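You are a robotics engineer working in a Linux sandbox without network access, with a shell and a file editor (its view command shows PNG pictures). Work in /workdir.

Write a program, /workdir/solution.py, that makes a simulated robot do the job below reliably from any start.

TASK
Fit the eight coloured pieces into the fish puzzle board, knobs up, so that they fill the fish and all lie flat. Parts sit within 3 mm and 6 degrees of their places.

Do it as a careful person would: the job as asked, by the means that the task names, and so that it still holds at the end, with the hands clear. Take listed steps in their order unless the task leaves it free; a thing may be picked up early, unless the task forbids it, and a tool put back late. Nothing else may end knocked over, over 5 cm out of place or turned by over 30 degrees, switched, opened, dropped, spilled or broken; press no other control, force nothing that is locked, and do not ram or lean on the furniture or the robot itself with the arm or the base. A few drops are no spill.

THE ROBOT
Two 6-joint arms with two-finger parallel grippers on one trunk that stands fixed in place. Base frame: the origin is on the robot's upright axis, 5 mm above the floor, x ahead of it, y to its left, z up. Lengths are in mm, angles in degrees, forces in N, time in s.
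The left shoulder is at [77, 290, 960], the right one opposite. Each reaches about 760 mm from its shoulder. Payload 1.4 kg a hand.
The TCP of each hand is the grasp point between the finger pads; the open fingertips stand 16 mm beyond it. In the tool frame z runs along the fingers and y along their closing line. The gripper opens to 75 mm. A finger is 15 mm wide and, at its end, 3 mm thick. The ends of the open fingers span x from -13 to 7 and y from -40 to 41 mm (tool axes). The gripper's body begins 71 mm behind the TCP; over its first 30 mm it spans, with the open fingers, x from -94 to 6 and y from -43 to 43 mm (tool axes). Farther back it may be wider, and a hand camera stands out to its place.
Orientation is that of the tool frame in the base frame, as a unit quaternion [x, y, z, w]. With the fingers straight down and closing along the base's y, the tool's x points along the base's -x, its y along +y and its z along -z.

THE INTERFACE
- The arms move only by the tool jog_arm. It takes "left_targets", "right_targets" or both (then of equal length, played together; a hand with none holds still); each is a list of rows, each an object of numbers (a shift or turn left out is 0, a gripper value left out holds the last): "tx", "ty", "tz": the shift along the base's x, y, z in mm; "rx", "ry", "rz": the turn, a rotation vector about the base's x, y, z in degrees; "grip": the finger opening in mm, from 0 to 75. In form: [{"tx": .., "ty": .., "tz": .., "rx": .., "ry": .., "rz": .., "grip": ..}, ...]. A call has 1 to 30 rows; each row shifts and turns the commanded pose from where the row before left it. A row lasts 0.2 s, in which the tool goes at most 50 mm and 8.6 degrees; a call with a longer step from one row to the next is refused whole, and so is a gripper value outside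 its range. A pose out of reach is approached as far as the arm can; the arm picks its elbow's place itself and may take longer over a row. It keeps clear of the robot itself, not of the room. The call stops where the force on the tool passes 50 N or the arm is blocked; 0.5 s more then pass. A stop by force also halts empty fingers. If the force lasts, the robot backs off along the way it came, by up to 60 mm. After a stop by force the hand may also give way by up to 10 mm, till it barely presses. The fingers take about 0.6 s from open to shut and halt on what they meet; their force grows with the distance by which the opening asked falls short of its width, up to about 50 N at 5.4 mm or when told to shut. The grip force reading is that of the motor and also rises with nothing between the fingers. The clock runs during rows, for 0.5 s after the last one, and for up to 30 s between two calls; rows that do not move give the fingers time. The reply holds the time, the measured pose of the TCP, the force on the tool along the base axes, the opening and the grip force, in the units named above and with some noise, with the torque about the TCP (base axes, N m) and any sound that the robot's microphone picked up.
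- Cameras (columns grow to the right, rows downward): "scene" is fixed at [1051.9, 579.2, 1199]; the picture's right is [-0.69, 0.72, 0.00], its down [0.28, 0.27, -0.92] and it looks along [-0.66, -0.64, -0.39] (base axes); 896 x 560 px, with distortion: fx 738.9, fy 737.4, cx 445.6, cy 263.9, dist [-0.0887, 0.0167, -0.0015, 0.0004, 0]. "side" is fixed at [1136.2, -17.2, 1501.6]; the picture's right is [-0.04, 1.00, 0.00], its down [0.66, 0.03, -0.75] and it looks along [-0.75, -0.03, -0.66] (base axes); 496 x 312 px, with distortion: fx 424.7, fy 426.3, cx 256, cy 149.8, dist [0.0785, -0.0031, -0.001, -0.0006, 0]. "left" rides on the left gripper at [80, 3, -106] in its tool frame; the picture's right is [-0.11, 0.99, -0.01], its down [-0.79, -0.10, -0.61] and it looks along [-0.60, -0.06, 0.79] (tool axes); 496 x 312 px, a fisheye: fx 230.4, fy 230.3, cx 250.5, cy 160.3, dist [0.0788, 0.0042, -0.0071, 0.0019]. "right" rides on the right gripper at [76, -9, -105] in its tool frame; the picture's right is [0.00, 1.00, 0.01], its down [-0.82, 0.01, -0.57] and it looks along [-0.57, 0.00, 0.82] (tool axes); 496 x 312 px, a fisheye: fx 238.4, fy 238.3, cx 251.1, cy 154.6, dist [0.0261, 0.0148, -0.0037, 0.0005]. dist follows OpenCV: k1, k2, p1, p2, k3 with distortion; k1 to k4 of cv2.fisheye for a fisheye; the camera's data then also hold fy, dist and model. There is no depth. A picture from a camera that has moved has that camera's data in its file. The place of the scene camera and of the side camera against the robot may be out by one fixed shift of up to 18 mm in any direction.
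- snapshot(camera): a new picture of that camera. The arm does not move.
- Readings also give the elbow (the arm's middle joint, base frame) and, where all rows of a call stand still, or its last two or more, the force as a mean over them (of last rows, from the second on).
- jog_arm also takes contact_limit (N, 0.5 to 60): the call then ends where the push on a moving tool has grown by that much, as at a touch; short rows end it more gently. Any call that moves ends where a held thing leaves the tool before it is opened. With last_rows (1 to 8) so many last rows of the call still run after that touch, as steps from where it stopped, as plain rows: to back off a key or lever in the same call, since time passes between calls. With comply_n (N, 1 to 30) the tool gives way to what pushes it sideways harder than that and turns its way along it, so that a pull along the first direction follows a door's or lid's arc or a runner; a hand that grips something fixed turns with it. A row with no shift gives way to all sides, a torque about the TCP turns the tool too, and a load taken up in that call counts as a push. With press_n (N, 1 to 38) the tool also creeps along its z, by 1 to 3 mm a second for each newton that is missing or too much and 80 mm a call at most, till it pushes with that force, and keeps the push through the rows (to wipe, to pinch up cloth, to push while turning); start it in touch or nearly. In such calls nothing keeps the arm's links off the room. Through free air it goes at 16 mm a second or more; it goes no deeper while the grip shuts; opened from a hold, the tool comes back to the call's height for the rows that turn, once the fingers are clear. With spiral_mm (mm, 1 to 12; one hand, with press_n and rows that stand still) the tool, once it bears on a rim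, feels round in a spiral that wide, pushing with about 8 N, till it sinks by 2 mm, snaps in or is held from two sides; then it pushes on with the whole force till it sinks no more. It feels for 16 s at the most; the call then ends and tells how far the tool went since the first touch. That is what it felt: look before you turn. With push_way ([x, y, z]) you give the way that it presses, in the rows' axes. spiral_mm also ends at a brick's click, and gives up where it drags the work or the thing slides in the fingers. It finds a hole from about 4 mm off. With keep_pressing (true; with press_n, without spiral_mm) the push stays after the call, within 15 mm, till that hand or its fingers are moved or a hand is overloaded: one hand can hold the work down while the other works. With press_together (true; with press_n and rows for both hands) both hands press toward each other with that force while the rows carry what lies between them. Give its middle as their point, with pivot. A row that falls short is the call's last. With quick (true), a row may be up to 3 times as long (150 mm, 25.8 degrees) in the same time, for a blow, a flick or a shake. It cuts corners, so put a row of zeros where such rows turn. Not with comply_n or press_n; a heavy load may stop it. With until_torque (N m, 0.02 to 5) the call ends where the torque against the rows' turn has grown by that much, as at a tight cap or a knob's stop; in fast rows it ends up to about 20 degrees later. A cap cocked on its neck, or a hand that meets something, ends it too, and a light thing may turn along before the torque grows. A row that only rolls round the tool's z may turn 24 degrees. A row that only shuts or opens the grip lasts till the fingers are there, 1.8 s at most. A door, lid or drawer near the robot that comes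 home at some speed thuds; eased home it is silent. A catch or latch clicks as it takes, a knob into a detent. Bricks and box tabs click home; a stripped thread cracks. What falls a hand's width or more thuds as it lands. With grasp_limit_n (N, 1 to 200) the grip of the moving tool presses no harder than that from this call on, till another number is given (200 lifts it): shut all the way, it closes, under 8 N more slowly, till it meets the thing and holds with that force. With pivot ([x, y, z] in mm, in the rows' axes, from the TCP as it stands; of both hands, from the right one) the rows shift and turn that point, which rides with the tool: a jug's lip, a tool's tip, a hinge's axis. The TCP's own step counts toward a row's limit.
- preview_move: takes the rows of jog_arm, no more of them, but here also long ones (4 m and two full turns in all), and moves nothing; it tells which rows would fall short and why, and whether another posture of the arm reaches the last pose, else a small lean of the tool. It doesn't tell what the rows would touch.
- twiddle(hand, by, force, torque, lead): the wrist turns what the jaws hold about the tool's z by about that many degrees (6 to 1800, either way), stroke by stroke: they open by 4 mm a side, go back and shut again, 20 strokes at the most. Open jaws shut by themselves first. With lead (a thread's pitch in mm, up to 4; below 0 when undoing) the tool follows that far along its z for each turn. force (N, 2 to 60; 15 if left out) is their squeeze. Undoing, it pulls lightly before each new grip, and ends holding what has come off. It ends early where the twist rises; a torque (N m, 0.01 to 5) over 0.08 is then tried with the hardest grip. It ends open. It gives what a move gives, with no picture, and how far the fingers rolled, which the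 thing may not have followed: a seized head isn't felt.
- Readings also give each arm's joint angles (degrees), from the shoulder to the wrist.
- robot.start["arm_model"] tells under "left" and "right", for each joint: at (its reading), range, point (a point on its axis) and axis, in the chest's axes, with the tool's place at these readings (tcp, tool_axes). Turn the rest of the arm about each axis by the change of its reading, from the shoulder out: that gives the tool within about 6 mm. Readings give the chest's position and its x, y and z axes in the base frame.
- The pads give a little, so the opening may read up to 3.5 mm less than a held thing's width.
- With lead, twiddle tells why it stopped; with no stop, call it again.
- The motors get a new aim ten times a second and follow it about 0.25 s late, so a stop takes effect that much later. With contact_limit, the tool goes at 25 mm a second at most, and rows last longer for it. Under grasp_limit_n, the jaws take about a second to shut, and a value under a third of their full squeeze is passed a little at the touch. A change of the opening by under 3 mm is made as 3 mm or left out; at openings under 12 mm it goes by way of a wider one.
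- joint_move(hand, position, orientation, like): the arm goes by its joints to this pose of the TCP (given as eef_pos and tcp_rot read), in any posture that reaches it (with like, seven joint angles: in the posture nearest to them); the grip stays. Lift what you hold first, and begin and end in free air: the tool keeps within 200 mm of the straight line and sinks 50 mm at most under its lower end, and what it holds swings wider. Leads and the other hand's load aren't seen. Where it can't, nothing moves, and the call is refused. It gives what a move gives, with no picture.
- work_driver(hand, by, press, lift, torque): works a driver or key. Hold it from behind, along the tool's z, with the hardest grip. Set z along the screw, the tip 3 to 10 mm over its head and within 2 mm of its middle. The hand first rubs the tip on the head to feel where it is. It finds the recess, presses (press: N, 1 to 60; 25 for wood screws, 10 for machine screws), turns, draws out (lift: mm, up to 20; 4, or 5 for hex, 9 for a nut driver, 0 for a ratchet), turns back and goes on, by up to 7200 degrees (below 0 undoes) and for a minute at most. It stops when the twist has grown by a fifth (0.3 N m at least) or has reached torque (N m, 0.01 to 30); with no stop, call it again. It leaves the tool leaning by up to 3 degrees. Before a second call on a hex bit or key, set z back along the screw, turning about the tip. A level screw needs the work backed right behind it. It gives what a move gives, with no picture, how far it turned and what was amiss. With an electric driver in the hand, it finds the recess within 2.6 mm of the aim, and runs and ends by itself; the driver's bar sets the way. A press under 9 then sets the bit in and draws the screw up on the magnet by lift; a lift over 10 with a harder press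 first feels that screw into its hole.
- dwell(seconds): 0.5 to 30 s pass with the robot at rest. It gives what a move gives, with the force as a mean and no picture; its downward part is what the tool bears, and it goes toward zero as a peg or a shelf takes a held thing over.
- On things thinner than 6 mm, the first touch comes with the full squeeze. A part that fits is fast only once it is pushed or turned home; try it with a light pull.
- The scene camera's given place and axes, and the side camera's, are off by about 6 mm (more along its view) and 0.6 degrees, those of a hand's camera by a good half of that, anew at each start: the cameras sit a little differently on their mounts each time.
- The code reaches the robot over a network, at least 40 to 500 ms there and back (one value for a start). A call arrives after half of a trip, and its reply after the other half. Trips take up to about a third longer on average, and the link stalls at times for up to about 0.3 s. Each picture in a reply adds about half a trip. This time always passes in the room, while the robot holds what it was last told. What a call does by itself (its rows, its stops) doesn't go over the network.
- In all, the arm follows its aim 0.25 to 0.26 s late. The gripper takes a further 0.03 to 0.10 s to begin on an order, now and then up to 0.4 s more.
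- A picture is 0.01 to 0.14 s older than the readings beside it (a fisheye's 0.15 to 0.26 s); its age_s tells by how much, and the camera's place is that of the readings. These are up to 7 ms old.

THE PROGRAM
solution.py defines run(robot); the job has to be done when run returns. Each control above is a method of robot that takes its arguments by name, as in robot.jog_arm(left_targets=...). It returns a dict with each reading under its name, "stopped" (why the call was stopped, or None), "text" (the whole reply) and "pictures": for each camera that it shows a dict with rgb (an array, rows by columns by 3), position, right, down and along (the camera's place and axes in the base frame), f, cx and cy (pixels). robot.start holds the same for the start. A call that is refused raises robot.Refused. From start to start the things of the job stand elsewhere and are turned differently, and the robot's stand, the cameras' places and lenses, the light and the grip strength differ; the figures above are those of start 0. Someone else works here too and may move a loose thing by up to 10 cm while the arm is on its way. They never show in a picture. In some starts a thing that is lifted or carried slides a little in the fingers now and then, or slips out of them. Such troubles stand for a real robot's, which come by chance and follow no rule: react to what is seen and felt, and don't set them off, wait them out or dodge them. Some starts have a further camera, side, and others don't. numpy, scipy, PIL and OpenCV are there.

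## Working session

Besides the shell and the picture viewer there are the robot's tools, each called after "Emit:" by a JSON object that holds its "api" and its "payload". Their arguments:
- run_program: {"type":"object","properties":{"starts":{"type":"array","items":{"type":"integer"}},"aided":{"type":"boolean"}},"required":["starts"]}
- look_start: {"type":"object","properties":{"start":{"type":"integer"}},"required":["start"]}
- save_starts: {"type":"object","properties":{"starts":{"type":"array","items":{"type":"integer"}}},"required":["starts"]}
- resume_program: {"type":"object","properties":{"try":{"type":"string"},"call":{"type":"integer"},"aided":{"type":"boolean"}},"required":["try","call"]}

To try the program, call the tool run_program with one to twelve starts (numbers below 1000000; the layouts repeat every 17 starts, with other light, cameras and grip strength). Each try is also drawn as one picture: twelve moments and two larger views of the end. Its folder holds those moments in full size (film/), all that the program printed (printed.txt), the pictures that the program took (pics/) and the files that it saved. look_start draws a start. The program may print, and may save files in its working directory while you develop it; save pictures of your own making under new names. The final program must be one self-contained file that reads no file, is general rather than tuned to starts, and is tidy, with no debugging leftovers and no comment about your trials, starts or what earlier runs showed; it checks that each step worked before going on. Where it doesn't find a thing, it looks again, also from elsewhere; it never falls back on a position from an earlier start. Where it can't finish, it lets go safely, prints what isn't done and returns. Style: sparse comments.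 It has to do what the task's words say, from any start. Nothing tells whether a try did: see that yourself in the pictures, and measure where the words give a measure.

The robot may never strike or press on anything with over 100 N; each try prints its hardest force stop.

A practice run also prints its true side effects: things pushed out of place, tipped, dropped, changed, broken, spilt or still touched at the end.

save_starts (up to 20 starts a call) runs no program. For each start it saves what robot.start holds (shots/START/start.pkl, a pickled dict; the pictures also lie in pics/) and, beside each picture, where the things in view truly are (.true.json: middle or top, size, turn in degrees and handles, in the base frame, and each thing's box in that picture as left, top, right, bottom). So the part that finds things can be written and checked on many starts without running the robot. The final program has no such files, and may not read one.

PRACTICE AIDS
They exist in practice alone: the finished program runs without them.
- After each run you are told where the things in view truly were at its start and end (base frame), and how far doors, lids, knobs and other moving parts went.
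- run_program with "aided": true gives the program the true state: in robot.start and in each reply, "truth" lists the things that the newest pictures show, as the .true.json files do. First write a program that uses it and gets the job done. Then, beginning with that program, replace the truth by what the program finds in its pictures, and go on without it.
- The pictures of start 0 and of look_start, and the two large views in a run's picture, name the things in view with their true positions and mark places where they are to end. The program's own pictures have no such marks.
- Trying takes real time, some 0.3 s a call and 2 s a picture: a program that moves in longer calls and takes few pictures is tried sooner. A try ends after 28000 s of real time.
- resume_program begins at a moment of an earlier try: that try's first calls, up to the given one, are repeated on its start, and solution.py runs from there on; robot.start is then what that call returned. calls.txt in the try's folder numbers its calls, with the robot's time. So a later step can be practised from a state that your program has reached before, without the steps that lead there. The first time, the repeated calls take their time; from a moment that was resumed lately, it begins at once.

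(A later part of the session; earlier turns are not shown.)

Emit:
{"api": "run_program", "payload": {"starts": [2], "aided": true}}

```text
start 2: the program ran to its end; ended at 5 s after 5 calls; force stops 0; side effects: none; picture: runs/003_start2/film.png
truly, at the start (base frame, mm): fish puzzle board middle [407.0, -74.0, 752.0], turned -85.0 degrees; yellow puzzle piece middle [237.0, 371.0, 756.0], turned -113.0 degrees; teal puzzle piece middle [255.0, 225.0, 756.0], turned 169.0 degrees; white puzzle piece middle [362.0, 402.0, 756.0], turned 9.0 degrees; orange puzzle piece middle [272.0, 134.0, 756.0], turned -100.0 degrees; blue puzzle piece middle [452.0, -361.0, 756.0], turned 45.0 degrees; red puzzle piece middle [227.0, -126.0, 756.0], turned -1.0 degrees; green puzzle piece middle [433.0, -276.0, 756.0], turned 24.0 degrees; purple puzzle piece middle [290.0, -355.0, 756.0], turned 136.0 degrees; flat table carton first short flap middle [491.0, 234.0, 807.0], turned to -0.0 degrees (shut 0.0, open 110.0); flat table carton back long flap middle [473.0, 306.0, 812.0], turned to -0.0 degrees (shut 0.0, open 110.0); flat table carton front long flap middle [523.0, 300.0, 812.0], turned to -0.0 degrees (shut 0.0, open 110.0); flat table carton middle [498.0, 303.0, 773.0], turned 84.0 degrees; flat table carton second short flap middle [505.0, 372.0, 807.0], turned to -0.0 degrees (shut 0.0, open 110.0)
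truly, at the end (base frame, mm): fish puzzle board middle [407.0, -74.0, 752.0], turned -85.0 degrees; yellow puzzle piece middle [237.0, 371.0, 756.0], turned -113.0 degrees; teal puzzle piece middle [255.0, 225.0, 756.0], turned 169.0 degrees; white puzzle piece middle [362.0, 402.0, 756.0], turned 9.0 degrees; orange puzzle piece middle [272.0, 134.0, 756.0], turned -100.0 degrees; blue puzzle piece middle [452.0, -361.0, 756.0], turned 45.0 degrees; red puzzle piece middle [227.0, -126.0, 756.0], turned -1.0 degrees; green puzzle piece middle [433.0, -276.0, 756.0], turned 24.0 degrees; purple puzzle piece middle [290.0, -355.0, 756.0], turned 136.0 degrees; carving wrapped in paper middle [657.0, -111.0, 755.0], turned 180.0 degrees; flat table carton back long flap middle [473.0, 306.0, 812.0], turned to -0.0 degrees (shut 0.0, open 110.0); flat table carton first short flap middle [491.0, 234.0, 807.0], turned to -0.0 degrees (shut 0.0, open 110.0); pale pink wrapping sheet middle [677.0, -226.0, 745.0], its own corners [[804.0, -282.0, 742.0], [777.0, -128.0, 753.0], [550.0, -170.0, 749.0], [576.0, -323.0, 746.0]], 100% lying open; flat table carton front long flap middle [523.0, 300.0, 812.0], turned to -0.0 degrees (shut 0.0, open 110.0); flat table carton second short flap middle [505.0, 372.0, 807.0], turned to -0.0 degrees (shut 0.0, open 110.0); pale pink wrapping sheet middle [700.0, -253.0, 754.0], its own corners [[778.0, -369.0, 756.0], [779.0, -139.0, 765.0], [621.0, -138.0, 770.0], [621.0, -366.0, 742.0]], 100% lying open
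truly, parts that move: flat table carton first short flap turns from 0 (shut) to 110 (open) degrees: -0 at the start, -0 to -0 on the way, -0 at the end; flat table carton back long flap turns from 0 (shut) to 110 (open) degrees: -0 at the start, -0 to -0 on the way, -0 at the end; flat table carton front long flap turns from 0 (shut) to 110 (open) degrees: -0 at the start, -0 to -0 on the way, -0 at the end; flat table carton second short flap turns from 0 (shut) to 110 (open) degrees: -0 at the start, -0 to -0 on the way, -0 at the end
.0], [804.0, -282.0, 742.0], [777.0, -128.0, 753.0]], 'top_z': 754.0, 'own_corners': [[804.0, -282.0, 742.0], [777.0, -128.0, 753.0], [550.0, -170.0, 749.0], [576.0, -323.0, 746.0]], 'lies_open': 1.0}, {'name': 'flat table carton front long flap', 'centre': [523.0, 300.0, 812.0], 'handles': [[508.0, 302.0, 812.0]], 'moves': 'turns', 'axis': [0.1, 0.99, 0.0], 'pivot': [547.0, 298.0, 812.0], 'now': -0.0, 'shut_open': [0.0, 110.0]}, {'name': 'flat table carton second short flap', 'centre': [505.0, 372.0, 807.0], 'handles': [[504.0, 356.0, 807.0]], 'moves': 'turns', 'axis': [-0.99, 0.1, 0.0], 'pivot': [508.0, 395.0, 807.0], 'now': -0.0, 'shut_open': [0.0, 110.0]}, {'name': 'pale pink wrapping sheet', 'centre': [700.0, -253.0, 754.0], 'corners': [[621.0, -366.0, 742.0], [778.0, -369.0, 756.0], [779.0, -139.0, 765.0], [621.0, -138.0, 770.0]], 'top_z': 774.0, 'own_corners': [[778.0, -369.0, 756.0], [779.0, -139.0, 765.0], [621.0, -138.0, 770.0], [621.0, -366.0, 742.0]], 'lies_open': 1.0}]
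clock: 3.9
left_eef_pos: [271.7, 286.6, 994.2]
left_tcp_rot: [0.002, 1.0, 0.005, -0.001]
left_force: [2.8, -1.0, 2.0]
left_torque: [0.02, -0.01, 0.08]
left_grip_width: 75.0
left_finger_force: 0.0
left_joint angles: [3.4, -3.3, 0.0, 104.6, 78.8, 90.6, 3.2]
left_elbow: [64.9, 299.9, 1224.1]
right_eef_pos: [469.8, -84.3, 918.5]
right_tcp_rot: [-0.006, 0.999, 0.019, 0.029]
right_force: [-6.8, -3.4, -2.3]
right_torque: [0.15, -0.32, 0.05]
right_grip_width: 75.0
right_finger_force: 0.1
right_joint angles: [25.3, 56.4, 0.0, 34.8, 84.9, 89.4, 24.6]
right_elbow: [277.0, -198.1, 1106.0]
right joints allow a turn about the tool's z of: [90.0, -10.0]
chest position: [0.2, 0.0, 960.0]
chest axes: [[1.0, 0.0, 0.0], [0.0, 1.0, 0.0], [0.0, 0.0, 1.0]]
clock: 5.1
left_eef_pos: [271.7, 286.6, 994.2]
left_tcp_rot: [0.002, 1.0, 0.005, -0.001]
left_force: [3.9, -1.8, 2.6]
left_mean force: [3.78, -0.78, 1.95]
left_torque: [0.03, 0.01, 0.03]
left_grip_width: 75.0
left_finger_force: 0.0
left_joint angles: [3.4, -3.3, 0.0, 104.6, 78.8, 90.6, 3.2]
left_elbow: [64.9, 299.9, 1224.1]
right_eef_pos: [469.8, -84.3, 918.5]
right_tcp_rot: [-0.006, 0.999, 0.019, 0.029]
right_force: [-6.2, -3.3, -1.7]
right_mean force: [-6.21, -3.24, -2.55]
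right_torque: [0.14, -0.33, 0.07]
right_grip_width: 75.0
right_finger_force: 0.1
right_joint angles: [25.3, 56.4, 0.0, 34.8, 84.9, 89.4, 24.6]
right_elbow: [277.0, -198.1, 1106.0]
chest position: [0.2, 0.0, 960.0]
chest axes: [[1.0, 0.0, 0.0], [0.0, 1.0, 0.0], [0.0, 0.0, 1.0]]
```

```bash
cd /workdir; ls -R runs/003_start2; cut -c1-600 runs/003_start2/printed.txt | grep -v "^left_\|^chest" | head -50; cat runs/003_start2/calls.txt | cut -c1-200
```

```text
runs/003_start2:
calls.txt
film
film.png
pics
printed.txt
solution.py

runs/003_start2/film:
00_0s.png
01_0s.png
02_0s.png
03_5s.png
04_5s.png
05_5s.png
06_5s.png
07_5s.png
08_5s.png
09_5s.png
10_5s.png
11_5s.png

runs/003_start2/pics:
000_left.json
000_left.png
000_right.json
000_right.png
000_scene.json
000_scene.png
000_side.json
000_side.png
003_right.json
003_right.png
['Refused', 'start']
dict_keys(['stopped', 'text', 'clock', 'left_eef_pos', 'left_tcp_rot', 'left_force', 'left_torque', 'left_grip_width', 'left_finger_force', 'left_joint angles', 'left_elbow', 'right_eef_pos', 'right_tcp_rot', 'right_force', 'right_torque', 'right_grip_width', 'right_finger_force', 'right_joint angles', 'right_elbow', 'chest position', 'chest axes', 'truth', 'pictures', 'arm_model'])
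[{'name': 'fish puzzle board', 'centre': [407.0, -74.0, 752.0], 'size': [303.0, 208.0, 24.0], 'yaw': -85.0, 'tilt': 0, 'foot_top_z': [740.0, 764.0]}, {'name': 'yellow puzzle piece', 'centre': [237.0, 371.0, 756.0], 'size': [52.0, 93.0, 31.0], 'yaw': -113.0, 'tilt': 0, 'foot_top_z': [740.0, 772.0]}, {'name': 'teal puzzle piece', 'centre': [255.0, 225.0, 756.0], 'size': [76.0, 53.0, 31.0], 'yaw': 169.0, 'tilt': 0, 'foot_top_z': [741.0, 772.0]}, {'name': 'white puzzle piece', 'centre': [362.0, 402.0, 756.0], 'size': [65.0, 75.0, 31.0], 'yaw': 9.0, 'tilt': 0, 'foot_top_z': [741.0, 772.0]}, {'name'
{'stopped': None, 'text': 'right hand would fall short: row 1 (row 1: joint 4 at its end (1 is at the shoulder); short by 202.0 mm and 0.0 degrees; no clear posture reaches the last pose from here)', 'right hand would fall short': 'row 1 (row 1: joint 4 at its end (1 is at the shoulder); short by 202.0 mm and 0.0 degrees; no clear posture reaches the last pose from here)', 'truth': [{'name': 'fish puzzle board', 'centre': [407.0, -74.0, 752.0], 'size': [303.0, 208.0, 24.0], 'yaw': -85.0, 'tilt': 0, 'foot_top_z': [740.0, 764.0]}, {'name': 'yellow puzzle piece', 'centre': [237.0, 371.0, 756.0], 
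1.1939682960510254 dict_keys(['stopped', 'text', 'clock', 'left_eef_pos', 'left_tcp_rot', 'left_force', 'left_torque', 'left_grip_width', 'left_finger_force', 'left_joint angles', 'left_elbow', 'right_eef_pos', 'right_tcp_rot', 'right_force', 'right_torque', 'right_grip_width', 'right_finger_force', 'right_joint angles', 'right_elbow', 'right hand out of reach, approached as far as the arm can', "left joints allow a turn about the tool's z of", "right joints allow a turn about the tool's z of", 'chest position', 'chest axes', 'truth', 'pictures']) dict_keys([]) clock: 2.5
right_eef_pos: [468.2, -84.9, 916.6]
right_tcp_rot: [-0.006, 1.0, 0.018, 0.025]
right_force: [-8.7, -4.1, -4.0]
right_torque: [0.17, -0.36, 0.06]
right_grip_width: 75.0
right_finger_force: 0.0
right_joint angles: [25.3, 56.4, 0.0, 35.3, 84.9, 89.4, 24.6]
right_elbow: [277.0, -198.1, 1106.0]
right hand out of reach, approached as far as the arm can: row 8 (row 8: joint 4 at its end (1 is at the shoulder); short by 33.0 mm and 0.0 degrees)
left joints allow a turn about the tool's z of: [130.0, -120.0]
right joints allow a turn about the tool's z of: [90.0, -10.0]
0.5416169166564941 dict_keys(['stopped', 'text', 'taken', 'truth', 'pictures']) dict_keys(['right']) taken
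[{'name': 'fish puzzle board', 'centre': [407.0, -74.0, 752.0], 'size': [303.0, 208.0, 24.0], 'yaw': -85.0, 'tilt': 0, 'foot_top_z': [740.0, 764.0]}, {'name': 'yellow puzzle piece', 'centre': [237.0, 371.0, 756.0], 'size': [52.0, 93.0, 31.0], 'yaw': -113.0, 'tilt': 0, 'foot_top_z': [740.0, 772.0]}, {'name': 'teal puzzle piece', 'centre': [255.0, 225.0, 756.0], 'size': [76.0, 53.0, 31.0], 'yaw': 169.0, 'tilt': 0, 'foot_top_z': [741.0, 772.0]}, {'name': 'white puzzle piece', 'centre': [362.0, 402.0, 756.0], 'size': [65.0, 75.0, 31.0], 'yaw': 9.0, 'tilt': 0, 'foot_top_z': [741.0, 772.0]}, {'name'
clock: 3.9
right_eef_pos: [469.8, -84.3, 918.5]
right_tcp_rot: [-0.006, 0.999, 0.019, 0.029]
right_force: [-6.8, -3.4, -2.3]
right_torque: [0.15, -0.32, 0.05]
right_grip_width: 75.0
right_finger_force: 0.1
right_joint angles: [25.3, 56.4, 0.0, 34.8, 84.9, 89.4, 24.6]
right_elbow: [277.0, -198.1, 1106.0]
right joints allow a turn about the tool's z of: [90.0, -10.0]
clock: 5.1
right_eef_pos: [469.8, -84.3, 918.5]
right_tcp_rot: [-0.006, 0.999, 0.019, 0.029]
right_force: [-6.2, -3.3, -1.7]
right_mean force: [-6.21, -3.24, -2.55]
right_torque: [0.14, -0.33, 0.07]
right_grip_width: 75.0
right_finger_force: 0.1
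right_joint angles: [25.3, 56.4, 0.0, 34.8, 84.9, 89.4, 24.6]
right_elbow: [277.0, -198.1, 1106.0]
1 0.1 s preview_move
2 2.5 s jog_arm
3 2.8 s snapshot
4 3.9 s jog_arm
5 5.1 s dwell
```

Emit:
{"api": "save_starts", "payload": {"starts": [17,18,19,20,21,22,23,24,25,26,27,28,29,30,31,32,33]}}

```text
shots/17: start.pkl, pics/000_scene.true.json, pics/000_right.true.json, pics/000_left.true.json, pics/000_side.true.json
shots/18: start.pkl, pics/000_scene.true.json, pics/000_right.true.json, pics/000_left.true.json, pics/000_side.true.json
shots/19: start.pkl, pics/000_scene.true.json, pics/000_right.true.json, pics/000_left.true.json, pics/000_side.true.json
shots/20: start.pkl, pics/000_scene.true.json, pics/000_right.true.json, pics/000_left.true.json, pics/000_side.true.json
shots/21: start.pkl, pics/000_scene.true.json, pics/000_right.true.json, pics/000_left.true.json, pics/000_side.true.json
shots/22: start.pkl, pics/000_scene.true.json, pics/000_right.true.json, pics/000_left.true.json, pics/000_side.true.json
shots/23: start.pkl, pics/000_scene.true.json, pics/000_right.true.json, pics/000_left.true.json, pics/000_side.true.json
shots/24: start.pkl, pics/000_scene.true.json, pics/000_right.true.json, pics/000_left.true.json, pics/000_side.true.json
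shots/25: start.pkl, pics/000_scene.true.json, pics/000_right.true.json, pics/000_left.true.json, pics/000_side.true.json
shots/26: start.pkl, pics/000_scene.true.json, pics/000_right.true.json, pics/000_left.true.json, pics/000_side.true.json
shots/27: start.pkl, pics/000_scene.true.json, pics/000_right.true.json, pics/000_left.true.json, pics/000_side.true.json
shots/28: start.pkl, pics/000_scene.true.json, pics/000_right.true.json, pics/000_left.true.json, pics/000_side.true.json
shots/29: start.pkl, pics/000_scene.true.json, pics/000_right.true.json, pics/000_left.true.json, pics/000_side.true.json
shots/30: start.pkl, pics/000_scene.true.json, pics/000_right.true.json, pics/000_left.true.json, pics/000_side.true.json
shots/31: start.pkl, pics/000_scene.true.json, pics/000_right.true.json, pics/000_left.true.json, pics/000_side.true.json
shots/32: start.pkl, pics/000_scene.true.json, pics/000_right.true.json, pics/000_left.true.json, pics/000_side.true.json
shots/33: start.pkl, pics/000_scene.true.json, pics/000_right.true.json, pics/000_left.true.json, pics/000_side.true.json
```

```bash
cd /workdir && cat > kin.py <<'EOF'
import numpy as np
from scipy.spatial.transform import Rotation as Rot
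import cv2
def rotv(v): return cv2.Rodrigues(np.asarray(v,float))[0]
def logr(R): return Rot.from_matrix(R).as_rotvec()
def pose(R=None,p=(0,0,0)):
    T=np.eye(4); T[:3,3]=p
    if R is not None: T[:3,:3]=R
    return T
def inv(T): return pose(T[:3,:3].T,-T[:3,:3].T@T[:3,3])
def rz(a): return rotv([0,0,np.radians(a)])
def tool_rot(yaw,lean): return rz(yaw)@rotv([0,np.radians(180-lean),0])
LIVE=[0,1,3,4,5,6]
class Kin:
    def __init__(s,start,hand):
        m=start['arm_model'][hand]
        c=np.array(start['chest position']); A=np.array(start['chest axes'])
        s.q0=np.radians(m['at'])[LIVE]; s.lim=np.radians(m['range'])[LIVE]
        s.pt=(np.array(m['point'])@A+c)[LIVE]; ax=(np.array(m['axis'])@A)[LIVE]
        s.ax=ax/np.linalg.norm(ax,axis=1)[:,None]
        s.T0=pose(Rot.from_matrix((np.array(m['tool_axes'])@A).T).as_matrix(),np.array(m['tcp'])@A+c)
    def fk(s,q,jac=False):
        R=np.eye(3); t=np.zeros(3); ax=np.empty((6,3)); pt=np.empty((6,3))
        for i in range(6):
            ax[i]=R@s.ax[i]; pt[i]=R@s.pt[i]+t
            R=R@rotv(s.ax[i]*(q[i]-s.q0[i])); t=pt[i]-R@s.pt[i]
        T=pose(R,t)@s.T0
        if jac: return T,np.vstack([np.cross(ax,T[:3,3]-pt).T,ax.T])
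        return T
    def ik(s,T,q=None):
        if q is None:
            q=s.q0.copy(); q[1:5]=np.radians([50,70,50,90]); 
            d=T[:3,3]-s.pt[0]; a=np.arctan2(d[1],d[0]); q[0]=a*s.ax[0,2]
            y=np.arctan2(-T[0,1],T[1,1]); q[5]=((y-a+np.pi)%(2*np.pi)-np.pi)*np.sign(s.ax[5,2])
        q=q.copy()
        W=np.array([1,1,1,200,200,200.])
        for i in range(40):
            F,J=s.fk(q,True)
            e=np.r_[T[:3,3]-F[:3,3],cv2.Rodrigues(T[:3,:3]@F[:3,:3].T)[0].ravel()]*W
            if np.abs(e).max()<0.01: return q
            J=J*W[:,None]
            d=np.linalg.solve(J.T@J+4*np.eye(6),J.T@e); q+=d*min(1,0.4/np.abs(d).max())
        return None
    def margin(s,q):
        if q is None: return -99
        m=np.degrees(np.minimum(q-s.lim[:,0],s.lim[:,1]-q))
        return min(m.min(),np.degrees(q[2])-22)
EOF
python3 -c "
import json,glob,pickle,numpy as np
from kin import *
for s in range(34):
    T={}
    for f in glob.glob(f'shots/{s}/pics/*.true.json'):
        for t in json.load(open(f))['things']: T[t['name']]=t
    d=pickle.load(open(f'shots/{s}/start.pkl','rb'))
    b=T['fish puzzle board']; P=np.array([t['centre'] for n,t in T.items() if 'piece' in n])
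    r=np.minimum(np.hypot(P[:,0]-60,P[:,1]-300),np.hypot(P[:,0]-60,P[:,1]+300))
    print(s,len(d['pictures']),b['centre'],b['size'][0],b['yaw'],len(P),P.min(0)[:2],P.max(0)[:2],r.min().round(),r.max().round(), max(t['tilt'] for n,t in T.items() if 'piece' in n))
d=pickle.load(open('shots/2/start.pkl','rb'))
k=Kin(d,'right')
print(k.fk(np.radians([25.3, 56.4,  34.8, 84.9, 89.4, 24.6]))[:3,3])
for z in (775,830):
  print('z',z)
  for lean in (-10,0,10,20,30,40):
    out=[]
    for r in (170,200,250,300,400,450,500,530,560,590,620,650):
        ok=[y for y in range(0,181,10) if k.margin(k.ik(pose(tool_rot(y,lean),[60+r,-300,z])))>5]
        out.append(f'{r}:{min(ok)}-{max(ok)}' if ok else f'{r}:x')
    print(lean,' '.join(out))
"

```

```text
0 4 [557.0, -109.0, 756.0] 267.0 -92.0 8 [ 366. -397.] [595. 373.] 325.0 544.0 0
1 4 [497.0, -185.0, 766.0] 279.0 -75.0 8 [ 339. -488.] [604. 275.] 289.0 610.0 0
2 4 [407.0, -74.0, 752.0] 303.0 -85.0 8 [ 227. -361.] [452. 402.] 191.0 397.0 0
3 4 [526.0, -156.0, 754.0] 287.0 -95.0 8 [ 371. -462.] [606. 226.] 361.0 557.0 0
4 4 [365.0, -179.0, 758.0] 293.0 -7.0 8 [ 224. -449.] [508. 311.] 195.0 525.0 0
5 4 [497.0, -62.0, 761.0] 276.0 173.0 8 [ 379. -409.] [569. 397.] 319.0 552.0 0
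6 4 [428.0, -14.0, 763.0] 292.0 -81.0 8 [ 240. -345.] [472. 383.] 210.0 413.0 0
7 4 [497.0, -185.0, 752.0] 288.0 -76.0 8 [ 352. -518.] [586. 231.] 351.0 565.0 0
8 4 [431.0, -149.0, 752.0] 297.0 -6.0 8 [ 330. -457.] [502. 305.] 276.0 469.0 0
9 4 [549.0, -202.0, 762.0] 269.0 -89.0 8 [ 392. -444.] [619. 340.] 333.0 570.0 0
10 4 [458.0, -154.0, 758.0] 262.0 16.0 8 [ 368. -429.] [578. 397.] 321.0 548.0 0
11 4 [469.0, -118.0, 769.0] 267.0 4.0 8 [ 368. -409.] [590. 432.] 308.0 582.0 0
12 4 [527.0, -152.0, 759.0] 259.0 -85.0 8 [ 355. -463.] [556. 276.] 336.0 499.0 0
13 4 [437.0, -128.0, 766.0] 300.0 -81.0 8 [ 269. -450.] [483. 302.] 214.0 427.0 0
14 4 [354.0, -141.0, 770.0] 296.0 7.0 8 [ 285. -399.] [439. 366.] 243.0 435.0 0
15 4 [540.0, -268.0, 752.0] 291.0 101.0 8 [ 351. -493.] [655. 301.] 291.0 624.0 0
16 4 [563.0, -115.0, 763.0] 296.0 -82.0 8 [ 387. -434.] [646. 258.] 339.0 601.0 0
17 4 [557.0, -109.0, 756.0] 267.0 -92.0 8 [ 367. -398.] [595. 373.] 326.0 544.0 0
18 4 [497.0, -185.0, 766.0] 279.0 -75.0 8 [ 339. -488.] [604. 275.] 289.0 610.0 0
19 4 [407.0, -74.0, 752.0] 303.0 -85.0 8 [ 227. -361.] [452. 402.] 191.0 397.0 0
20 4 [526.0, -156.0, 754.0] 287.0 -95.0 8 [ 371. -462.] [606. 226.] 361.0 557.0 0
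21 4 [365.0, -179.0, 758.0] 293.0 -7.0 8 [ 224. -449.] [508. 311.] 195.0 525.0 0
22 4 [497.0, -62.0, 761.0] 276.0 173.0 8 [ 379. -409.] [569. 397.] 319.0 552.0 0
23 4 [428.0, -14.0, 763.0] 292.0 -81.0 8 [ 240. -345.] [472. 383.] 210.0 413.0 0
24 4 [497.0, -185.0, 752.0] 288.0 -76.0 8 [ 352. -518.] [586. 231.] 351.0 565.0 0
25 4 [431.0, -149.0, 752.0] 297.0 -6.0 8 [ 330. -457.] [502. 305.] 276.0 469.0 0
26 4 [549.0, -202.0, 762.0] 269.0 -89.0 8 [ 393. -444.] [620. 340.] 334.0 571.0 0
27 4 [458.0, -154.0, 758.0] 262.0 16.0 8 [ 368. -429.] [578. 397.] 321.0 548.0 0
28 4 [469.0, -118.0, 769.0] 267.0 4.0 8 [ 368. -409.] [590. 432.] 308.0 582.0 0
29 4 [527.0, -152.0, 759.0] 259.0 -85.0 8 [ 355. -463.] [556. 276.] 336.0 499.0 0
30 4 [437.0, -128.0, 766.0] 300.0 -81.0 8 [ 269. -450.] [483. 302.] 213.0 427.0 0
31 4 [354.0, -141.0, 770.0] 296.0 7.0 8 [ 285. -399.] [439. 366.] 243.0 435.0 0
32 4 [540.0, -268.0, 752.0] 291.0 101.0 8 [ 351. -493.] [655. 301.] 291.0 624.0 0
33 4 [563.0, -115.0, 763.0] 296.0 -82.0 8 [ 387. -434.] [646. 258.] 339.0 601.0 0
[469.80653906 -84.35606792 918.60323883]
z 775
-10 170:0-130 200:0-130 250:0-120 300:0-120 400:0-120 450:30-120 500:80-120 530:100-110 560:x 590:x 620:x 650:x
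0 170:0-120 200:0-120 250:0-120 300:0-120 400:0-110 450:0-110 500:50-110 530:100-110 560:x 590:x 620:x 650:x
10 170:0-110 200:0-110 250:0-110 300:0-110 400:0-110 450:0-110 500:0-110 530:x 560:x 590:x 620:x 650:x
20 170:0-100 200:0-100 250:0-100 300:0-100 400:0-100 450:0-100 500:0-110 530:0-80 560:0-40 590:x 620:x 650:x
30 170:50-90 200:0-90 250:0-100 300:0-100 400:0-100 450:0-100 500:0-100 530:0-80 560:0-60 590:0-40 620:x 650:x
40 170:50-80 200:40-80 250:0-90 300:0-90 400:0-90 450:0-90 500:0-90 530:0-80 560:0-70 590:0-50 620:0-40 650:0-10
z 830
-10 170:0-130 200:0-130 250:0-120 300:0-120 400:0-120 450:50-120 500:80-120 530:100-110 560:x 590:x 620:x 650:x
0 170:0-120 200:0-120 250:0-120 300:0-120 400:0-110 450:0-110 500:70-110 530:110-110 560:x 590:x 620:x 650:x
10 170:0-110 200:0-110 250:0-110 300:0-110 400:0-110 450:0-110 500:0-110 530:x 560:x 590:x 620:x 650:x
20 170:0-100 200:0-100 250:0-100 300:0-100 400:0-100 450:0-100 500:0-100 530:0-70 560:0-10 590:x 620:x 650:x
30 170:0-90 200:0-90 250:0-100 300:0-100 400:0-100 450:0-100 500:0-90 530:0-80 560:0-60 590:0-30 620:x 650:x
40 170:40-80 200:20-80 250:0-90 300:0-90 400:0-90 450:0-90 500:0-90 530:0-80 560:0-60 590:0-50 620:0-30 650:x
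```

```bash
cd /workdir && df -h . | tail -1 && cat > dev.py <<'EOF'
import numpy as np, pickle
from kin import *
class Arm:
    def __init__(s,robot,hand,log):
        s.robot=robot; s.hand=hand; s.k=Kin(robot.start,hand); s.log=log
        s.read(robot.start); s.cmd=s.T.copy(); s.qc=s.k.ik(s.cmd,s.q)
    def read(s,r):
        h=s.hand; s.T=pose(Rot.from_quat(r[h+'_tcp_rot']).as_matrix(),r[h+'_eef_pos'])
        s.q=np.radians(r[h+'_joint angles'])[LIVE]; s.r=r; s.f=np.array(r[h+'_force']); s.w=r[h+'_grip_width']
    def play(s,poses,grip=None,**kw):
        rows=[]
        for T in poses:
            d=T[:3,3]-s.cmd[:3,3]; w=np.degrees(logr(T[:3,:3]@s.cmd[:3,:3].T))
            rows.append(dict(zip(('tx','ty','tz','rx','ry','rz'),map(float,np.r_[d,w]))))
            if grip is not None: rows[-1]['grip']=float(grip)
            s.cmd=T.copy()
        for i in range(0,len(rows),30):
            r=s.robot.jog_arm(**{s.hand+'_targets':rows[i:i+30]},**kw); s.read(r)
            if r['stopped']: print('STOP',r['stopped'])
            for k in r:
                if 'reach' in k: print(k,r[k])
        s.qc=s.k.ik(s.cmd,s.q)
        s.log.append(dict(kind='move',hand=s.hand,cmd=s.cmd.copy(),qc=s.qc,T=s.T,q=s.q,r={k:v for k,v in r.items() if k!='truth'}))
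        return r
    def goto(s,T,grip=None):
        q=s.k.ik(T); 
        assert s.k.margin(q)>3.5,(T,q)
        n=2
        while True:
            P=[s.k.fk(s.qc+(q-s.qc)*(0.5-0.5*np.cos(np.pi*i/n))) for i in range(n+1)]
            if all(np.linalg.norm(a[:3,3]-b[:3,3])<40 and np.linalg.norm(logr(a[:3,:3]@b[:3,:3].T))<np.radians(8) for a,b in zip(P,P[1:])): break
            n+=1
        return s.play(P[1:-1]+[T],grip)
    def line(s,T,step=15,grip=None,**kw):
        d=T[:3,3]-s.cmd[:3,3]; w=logr(T[:3,:3]@s.cmd[:3,:3].T)
        n=int(max(np.linalg.norm(d)/step,np.degrees(np.linalg.norm(w))/6))+1
        return s.play([pose(rotv(w*i/n)@s.cmd[:3,:3],s.cmd[:3,3]+d*i/n) for i in range(1,n+1)],grip,**kw)
    def snap(s,tag,cam=None):
        r=s.robot.snapshot(camera=cam or s.hand); p=r['pictures'][cam or s.hand]
        s.log.append(dict(kind='pic',tag=tag,hand=s.hand,cam=cam or s.hand,pic=p,T=s.T,q=s.q,qc=s.qc,w=s.w,truth=r.get('truth')))
        return p
EOF
cat > solution.py <<'EOF'
import sys; sys.path.append('/workdir')
from dev import *
def run(robot):
    log=[]
    try: go(robot,log)
    finally: pickle.dump((robot.start,log),open('log.pkl','wb'))
def go(robot,log):
    T={t['name']:t for t in robot.start['truth']}
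    A={h:Arm(robot,h,log) for h in('left','right')}
    sy={'left':300,'right':-300}
    park=lambda h:A[h].goto(pose(tool_rot(sy[h]/10,0),[230,sy[h]*1.35,960]))
    for h in A: park(h)
    z0=T['fish puzzle board']['foot_top_z'][0]
    for h,a in A.items():
        for n,t in sorted(T.items(),key=lambda x:x[1]['centre'][1]):
            c=np.array(t['centre'])
            if 'puzzle' not in n or (c[1]>0)!=(h=='left'): continue
            az=np.degrees(np.arctan2(c[1]-sy[h],c[0]-60))
            if 'piece' in n: views=[(-90,-15,45,50),(-30,-15,45,50),(30,-15,45,50),(90,-15,45,50),(60,15,-5,55),(-60,15,-5,55)]
            else: views=[(y,l,b,z) for y in(-90,-45,0,45,90) for l,b,z in((-10,60,150),(-10,45,100),(0,30,70))]
            for y,l,b,z in views:
                G=pose(tool_rot(az+y,l),np.r_[c[:2],z0+z]-b*rz(az+y)[:,0])
                if a.k.margin(a.k.ik(G))<5: continue
                a.goto(G); a.snap(n.split()[0])
        park(h)
    a=A['right']
    a.goto(pose(tool_rot(0,0),[450,-150,860]))
    q0=a.qc.copy()
    log.append(dict(kind='mark'))
    for d in [.1,.2,.4,.6,.8,1.2,1.6,2.0,2.1,2.2,2.1,2.0,1.8,1.6,1.4,1.2,1.0,.6,.2,-.2,-.6,-1,-1.1,-1.2,0]:
        a.play([a.k.fk(q0+np.radians(d))]); a.snap('fr')
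        print(d,np.degrees(a.k.ik(a.T,a.q)-q0).round(2),a.f)
EOF
```

```text
/dev/vda        252G  1.5G   80G   2% /
```

Emit:
{"api": "run_program", "payload": {"starts": [13], "aided": true}}

```text
start 13: the program ran to its end; ended at 235 s after 182 calls; force stops 0; side effects: none; picture: runs/005_start13/film.png
truly, at the start (base frame, mm): fish puzzle board middle [437.0, -128.0, 766.0], turned -81.0 degrees; yellow puzzle piece middle [269.0, -149.0, 770.0], turned -58.0 degrees; teal puzzle piece middle [404.0, 302.0, 770.0], turned -47.0 degrees; white puzzle piece middle [292.0, -450.0, 770.0], turned 15.0 degrees; orange puzzle piece middle [330.0, 106.0, 770.0], turned 73.0 degrees; blue puzzle piece middle [483.0, -359.0, 770.0], turned -129.0 degrees; red puzzle piece middle [274.0, 289.0, 770.0], turned 74.0 degrees; green puzzle piece middle [386.0, 168.0, 770.0], turned 2.0 degrees; purple puzzle piece middle [331.0, -358.0, 770.0], turned -59.0 degrees; flat table carton first short flap middle [526.0, 170.0, 822.0], turned to -0.0 degrees (shut 0.0, open 110.0); flat table carton back long flap middle [511.0, 243.0, 826.0], turned to -0.0 degrees (shut 0.0, open 110.0); flat table carton front long flap middle [562.0, 236.0, 826.0], turned to -0.0 degrees (shut 0.0, open 110.0); flat table carton middle [536.0, 240.0, 787.0], turned 82.0 degrees; flat table carton second short flap middle [547.0, 309.0, 822.0], turned to -0.0 degrees (shut 0.0, open 110.0); dark red pen middle [603.0, 242.0, 760.0], turned 82.0 degrees
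truly, at the end (base frame, mm): fish puzzle board middle [437.0, -128.0, 766.0], turned -81.0 degrees; yellow puzzle piece middle [269.0, -149.0, 770.0], turned -58.0 degrees; teal puzzle piece middle [404.0, 302.0, 770.0], turned -47.0 degrees; white puzzle piece middle [292.0, -450.0, 770.0], turned 15.0 degrees; orange puzzle piece middle [386.0, 84.0, 770.0], turned 92.0 degrees; blue puzzle piece middle [483.0, -359.0, 770.0], turned -129.0 degrees; red puzzle piece middle [263.0, 313.0, 770.0], turned 66.0 degrees; green puzzle piece middle [386.0, 168.0, 770.0], turned 2.0 degrees; purple puzzle piece middle [331.0, -358.0, 770.0], turned -59.0 degrees; carving wrapped in paper middle [679.0, -181.0, 770.0], turned 178.0 degrees; pale pink wrapping sheet middle [694.0, -296.0, 759.0], its own corners [[819.0, -357.0, 755.0], [798.0, -202.0, 767.0], [570.0, -235.0, 762.0], [590.0, -389.0, 760.0]], 100% lying open; pale pink wrapping sheet middle [716.0, -324.0, 768.0], its own corners [[790.0, -444.0, 769.0], [800.0, -214.0, 779.0], [642.0, -206.0, 784.0], [633.0, -435.0, 755.0]], 100% lying open; flat table carton first short flap middle [526.0, 170.0, 822.0], turned to -0.0 degrees (shut 0.0, open 110.0); flat table carton back long flap middle [511.0, 243.0, 826.0], turned to -0.0 degrees (shut 0.0, open 110.0); flat table carton second short flap middle [547.0, 309.0, 822.0], turned to -0.0 degrees (shut 0.0, open 110.0); tall table carton back long flap middle [571.0, 508.0, 909.0], turned to -0.0 degrees (shut 0.0, open 110.0)
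truly, parts that move: flat table carton first short flap turns from 0 (shut) to 110 (open) degrees: -0 at the start, -0 to -0 on the way, -0 at the end; flat table carton back long flap turns from 0 (shut) to 110 (open) degrees: -0 at the start, -0 to -0 on the way, -0 at the end; flat table carton front long flap turns from 0 (shut) to 110 (open) degrees: -0 at the start, -0 to -0 on the way, -0 at the end; flat table carton second short flap turns from 0 (shut) to 110 (open) degrees: -0 at the start, -0 to -0 on the way, -0 at the end; tall table carton back long flap turns from 0 (shut) to 110 (open) degrees: -0 at the start, -0 to -0 on the way, -0 at the end; tall table carton first short flap turns from 0 (shut) to 110 (open) degrees: -0 at the start, -0 to -0 on the way, -0 at the end
0.1 [-0.17 -1.32  1.13 -0.14 -0.25 -0.62] [-2.1 -0.5  0. ]
0.2 [-0.18 -1.25  1.17 -0.14 -0.29 -0.64] [-5.3 -2.   0.3]
0.4 [ 0.03 -0.7   1.11 -0.01 -0.26 -0.66] [-6.7 -3.2 -1.2]
0.6 [ 0.37 -0.8   1.29 -0.13 -0.01 -0.09] [-4.2 -1.9  0.1]
0.8 [ 0.49 -0.81  1.35 -0.14  0.1   0.03] [-3.9 -1.9  0.6]
1.2 [ 0.94 -0.32  1.13  0.21  0.49  0.14] [-0.3 -1.   2.2]
1.6 [1.33 0.01 1.84 0.57 0.95 0.66] [ 0.2 -0.2  2.3]
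2.0 [1.54 0.5  2.04 0.91 1.04 1.23] [-0.5 -0.7  1.7]
2.1 [1.89 0.76 2.18 1.33 1.57 1.49] [-2.4 -1.5  0.9]
2.2 [1.88 0.72 2.44 1.27 1.63 1.49] [0.3 0.  2. ]
2.1 [1.87 0.81 2.3  1.42 1.59 1.48] [-0.6 -1.1  1.7]
2.0 [1.87 0.83 2.24 1.46 1.59 1.47] [-2.6 -1.6  0.5]
1.8 [1.84 0.86 2.19 1.48 1.6  1.44] [-3.5 -2.2  1. ]
1.6 [1.73 0.78 2.33 1.28 1.53 1.45] [-4.8 -2.5  0.6]
1.4 [1.62 0.79 2.27 1.31 1.54 1.45] [-4.3 -1.6 -0.5]
1.2 [1.48 0.89 2.13 1.2  1.48 1.42] [-0.3  0.4  0.8]
1.0 [1.31 0.75 1.75 0.96 1.41 1.24] [-4.1 -0.7 -0.6]
0.6 [0.78 0.91 1.45 0.82 1.04 0.81] [-0.2  1.7 -0.2]
0.2 [0.38 0.83 1.54 0.4  0.6  0.62] [ 0.4  0.2 -0.9]
-0.2 [ 0.17  0.82  0.86  0.06  0.49 -0.05] [ 1.1  1.  -2.2]
-0.6 [-0.28  0.77  0.92 -0.57  0.1  -0.17] [ 1.6  0.3 -2.2]
-1 [-0.68  0.77 -0.01 -0.5  -0.33 -0.79] [ 1.1  0.  -2.6]
-1.1 [-0.93  0.44 -0.01 -0.87 -0.58 -0.7 ] [ 1.3  0.6 -1.6]
-1.2 [-0.95  0.33 -0.2  -1.08 -0.66 -0.83] [ 3.5  1.4 -2.1]
0 [-0.47  0.15  0.1  -1.16 -0.54 -0.81] [4.4 1.3 0.9]
```

```bash
cd /workdir && python3 -c "
import pickle,numpy as np
from PIL import Image
st,log=pickle.load(open('runs/005_start13/log.pkl','rb'))
P=[l for l in log if l['kind']=='pic']
from collections import Counter
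print(Counter(p['tag'] for p in P))
M=Image.new('RGB',(496*4,312*3))
sel=[]
for t in ['yellow','orange','teal','green','purple','blue','white','red']:
    sel.append([p for p in P if p['tag']==t][2])
F=[p for p in P if p['tag']=='fish']
sel+=[F[3],F[7],F[8],[p for p in P if p['tag']=='white'][4]]
for i,p in enumerate(sel): M.paste(Image.fromarray(p['pic']['rgb']),(i%4*496,i//4*312))
M.save('my/a.png')
i=[k for k,l in enumerate(log) if l['kind']=='mark'][0]
for l in log[i+1::2]: print(np.degrees(l['qc']).round(2),np.degrees(l['q']).round(1),l['T'][:3,3])
"

```

```text
Counter({'fr': 25, 'fish': 15, 'orange': 6, 'green': 6, 'red': 6, 'teal': 6, 'white': 6, 'blue': 6, 'purple': 6, 'yellow': 6})
[19.2  46.38 67.26 66.67 90.1  19.18] [18.9 44.9 68.3 66.4 89.7 18.4] [ 447.6 -151.8  865. ]
[19.3  46.48 67.36 66.77 90.2  19.28] [18.9 45.  68.3 66.5 89.8 18.4] [ 447.3 -151.9  864.4]
[19.5  46.68 67.56 66.97 90.4  19.48] [19.1 45.5 68.3 66.6 89.8 18.4] [ 445.7 -151.   860.9]
[19.7  46.88 67.76 67.17 90.6  19.68] [19.4 45.5 68.3 66.6 90.  19. ] [ 444.8 -149.   860.8]
[19.9  47.08 67.96 67.37 90.8  19.88] [19.5 45.5 68.4 66.6 90.  19. ] [ 444.4 -148.5  860.6]
[20.3  47.48 68.36 67.77 91.2  20.28] [20.  45.8 68.5 66.7 90.5 19.2] [ 442.4 -146.9  858.2]
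[20.7  47.88 68.76 68.17 91.6  20.68] [20.4 46.2 69.2 67.1 90.9 19.7] [ 436.5 -147.1  853.7]
[21.1  48.28 69.16 68.57 92.   21.08] [20.6 46.7 69.2 67.5 91.1 20.3] [ 432.9 -146.7  850. ]
[21.2  48.38 69.26 68.67 92.1  21.18] [20.9 47.  69.4 67.9 91.5 20.5] [ 429.7 -146.7  848.1]
[21.3  48.48 69.36 68.77 92.2  21.28] [21.  47.  69.6 67.9 91.6 20.5] [ 428.9 -147.3  847.5]
[21.2  48.38 69.26 68.67 92.1  21.18] [21.  47.  69.6 68.  91.6 20.5] [ 428.8 -147.3  847.5]
[21.1  48.28 69.16 68.57 92.   21.08] [20.9 47.  69.5 68.  91.6 20.5] [ 428.9 -147.3  847.6]
[20.9  48.08 68.96 68.37 91.8  20.88] [20.9 47.  69.5 68.  91.6 20.5] [ 429.1 -147.5  847.6]
[20.7  47.88 68.76 68.17 91.6  20.68] [20.8 47.  69.5 67.9 91.6 20.5] [ 429.6 -147.9  847.5]
[20.5  47.68 68.56 67.97 91.4  20.48] [20.7 47.  69.5 67.9 91.5 20.5] [ 430.  -148.6  847.6]
[20.3  47.48 68.36 67.77 91.2  20.28] [20.5 47.  69.5 67.7 91.4 20.5] [ 431.2 -149.   847.3]
[20.1  47.28 68.16 67.57 91.   20.08] [20.4 47.1 68.8 67.6 91.4 20.3] [ 434.6 -148.9  849.3]
[19.7  46.88 67.76 67.17 90.6  19.68] [19.9 47.  68.8 67.3 91.1 19.9] [ 437.3 -151.1  849.2]
[19.3  46.48 67.36 66.77 90.2  19.28] [19.5 47.  68.8 66.9 90.6 19.7] [ 439.3 -152.2  849.1]
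[18.9  46.08 66.96 66.37 89.8  18.88] [19.2 47.  68.1 66.6 90.5 19. ] [ 444.3 -152.2  851.2]
[18.5  45.68 66.56 65.97 89.4  18.48] [18.8 47.  68.1 66.  90.1 18.9] [ 447.4 -153.5  850.9]
[18.1  45.28 66.16 65.57 89.   18.08] [18.4 47.  67.1 66.1 89.7 18.3] [ 452.2 -154.1  854.4]
[18.   45.18 66.06 65.47 88.9  17.98] [18.1 46.7 67.1 65.8 89.4 18.3] [ 454.6 -154.4  856.5]
[17.9  45.08 65.96 65.37 88.8  17.88] [18.1 46.5 67.1 65.4 89.3 18.2] [ 456.5 -153.8  857.8]
[19.1  46.28 67.16 66.57 90.   19.08] [18.6 46.3 67.4 65.3 89.5 18.2] [ 454.6 -151.   857.9]
```

View /workdir/my/a.png

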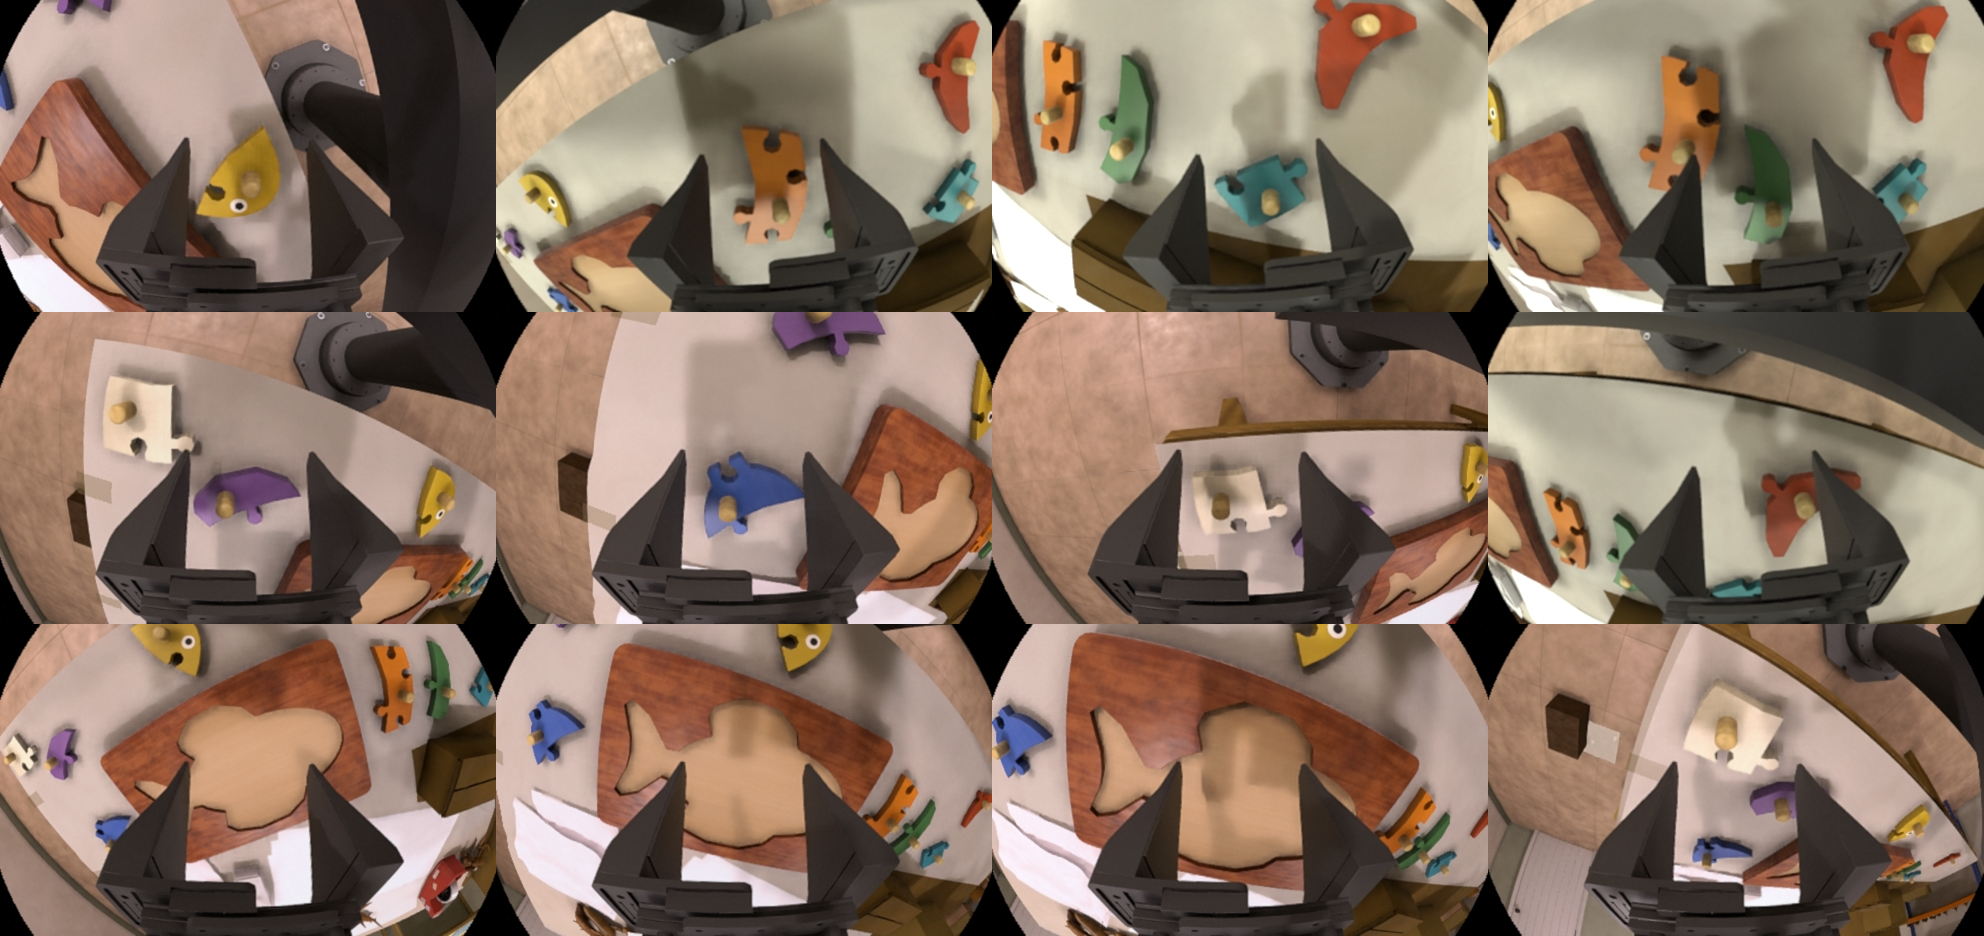

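```bash
cd /workdir && python3 - <<'EOF'
s=open('solution.py').read()
s=s.replace("views=[(-90,-15,45,50),(-30,-15,45,50),(30,-15,45,50),(90,-15,45,50),(60,15,-5,55),(-60,15,-5,55)]","views=[(-100,-15,-40,54),(-35,-15,-40,54),(35,-15,-40,54),(100,-15,-40,54),(90,20,-15,55),(0,20,-15,55),(-90,20,-15,55)]")
s=s.replace("((-10,60,150),(-10,45,100),(0,30,70))","((-20,-45,150),(-15,-75,100),(0,-90,65))")
s=s[:s.index("    a=A['right']\n")]
s=s.replace("a.goto(G); a.snap(n.split()[0])","a.goto(G); a.snap(n.split()[0])\n                c=next((np.array(u['centre']) for u in log[-1]['truth'] if u['name']==n),c)")
open('solution.py','w').write(s)
EOF
```

```text
(no output)
```

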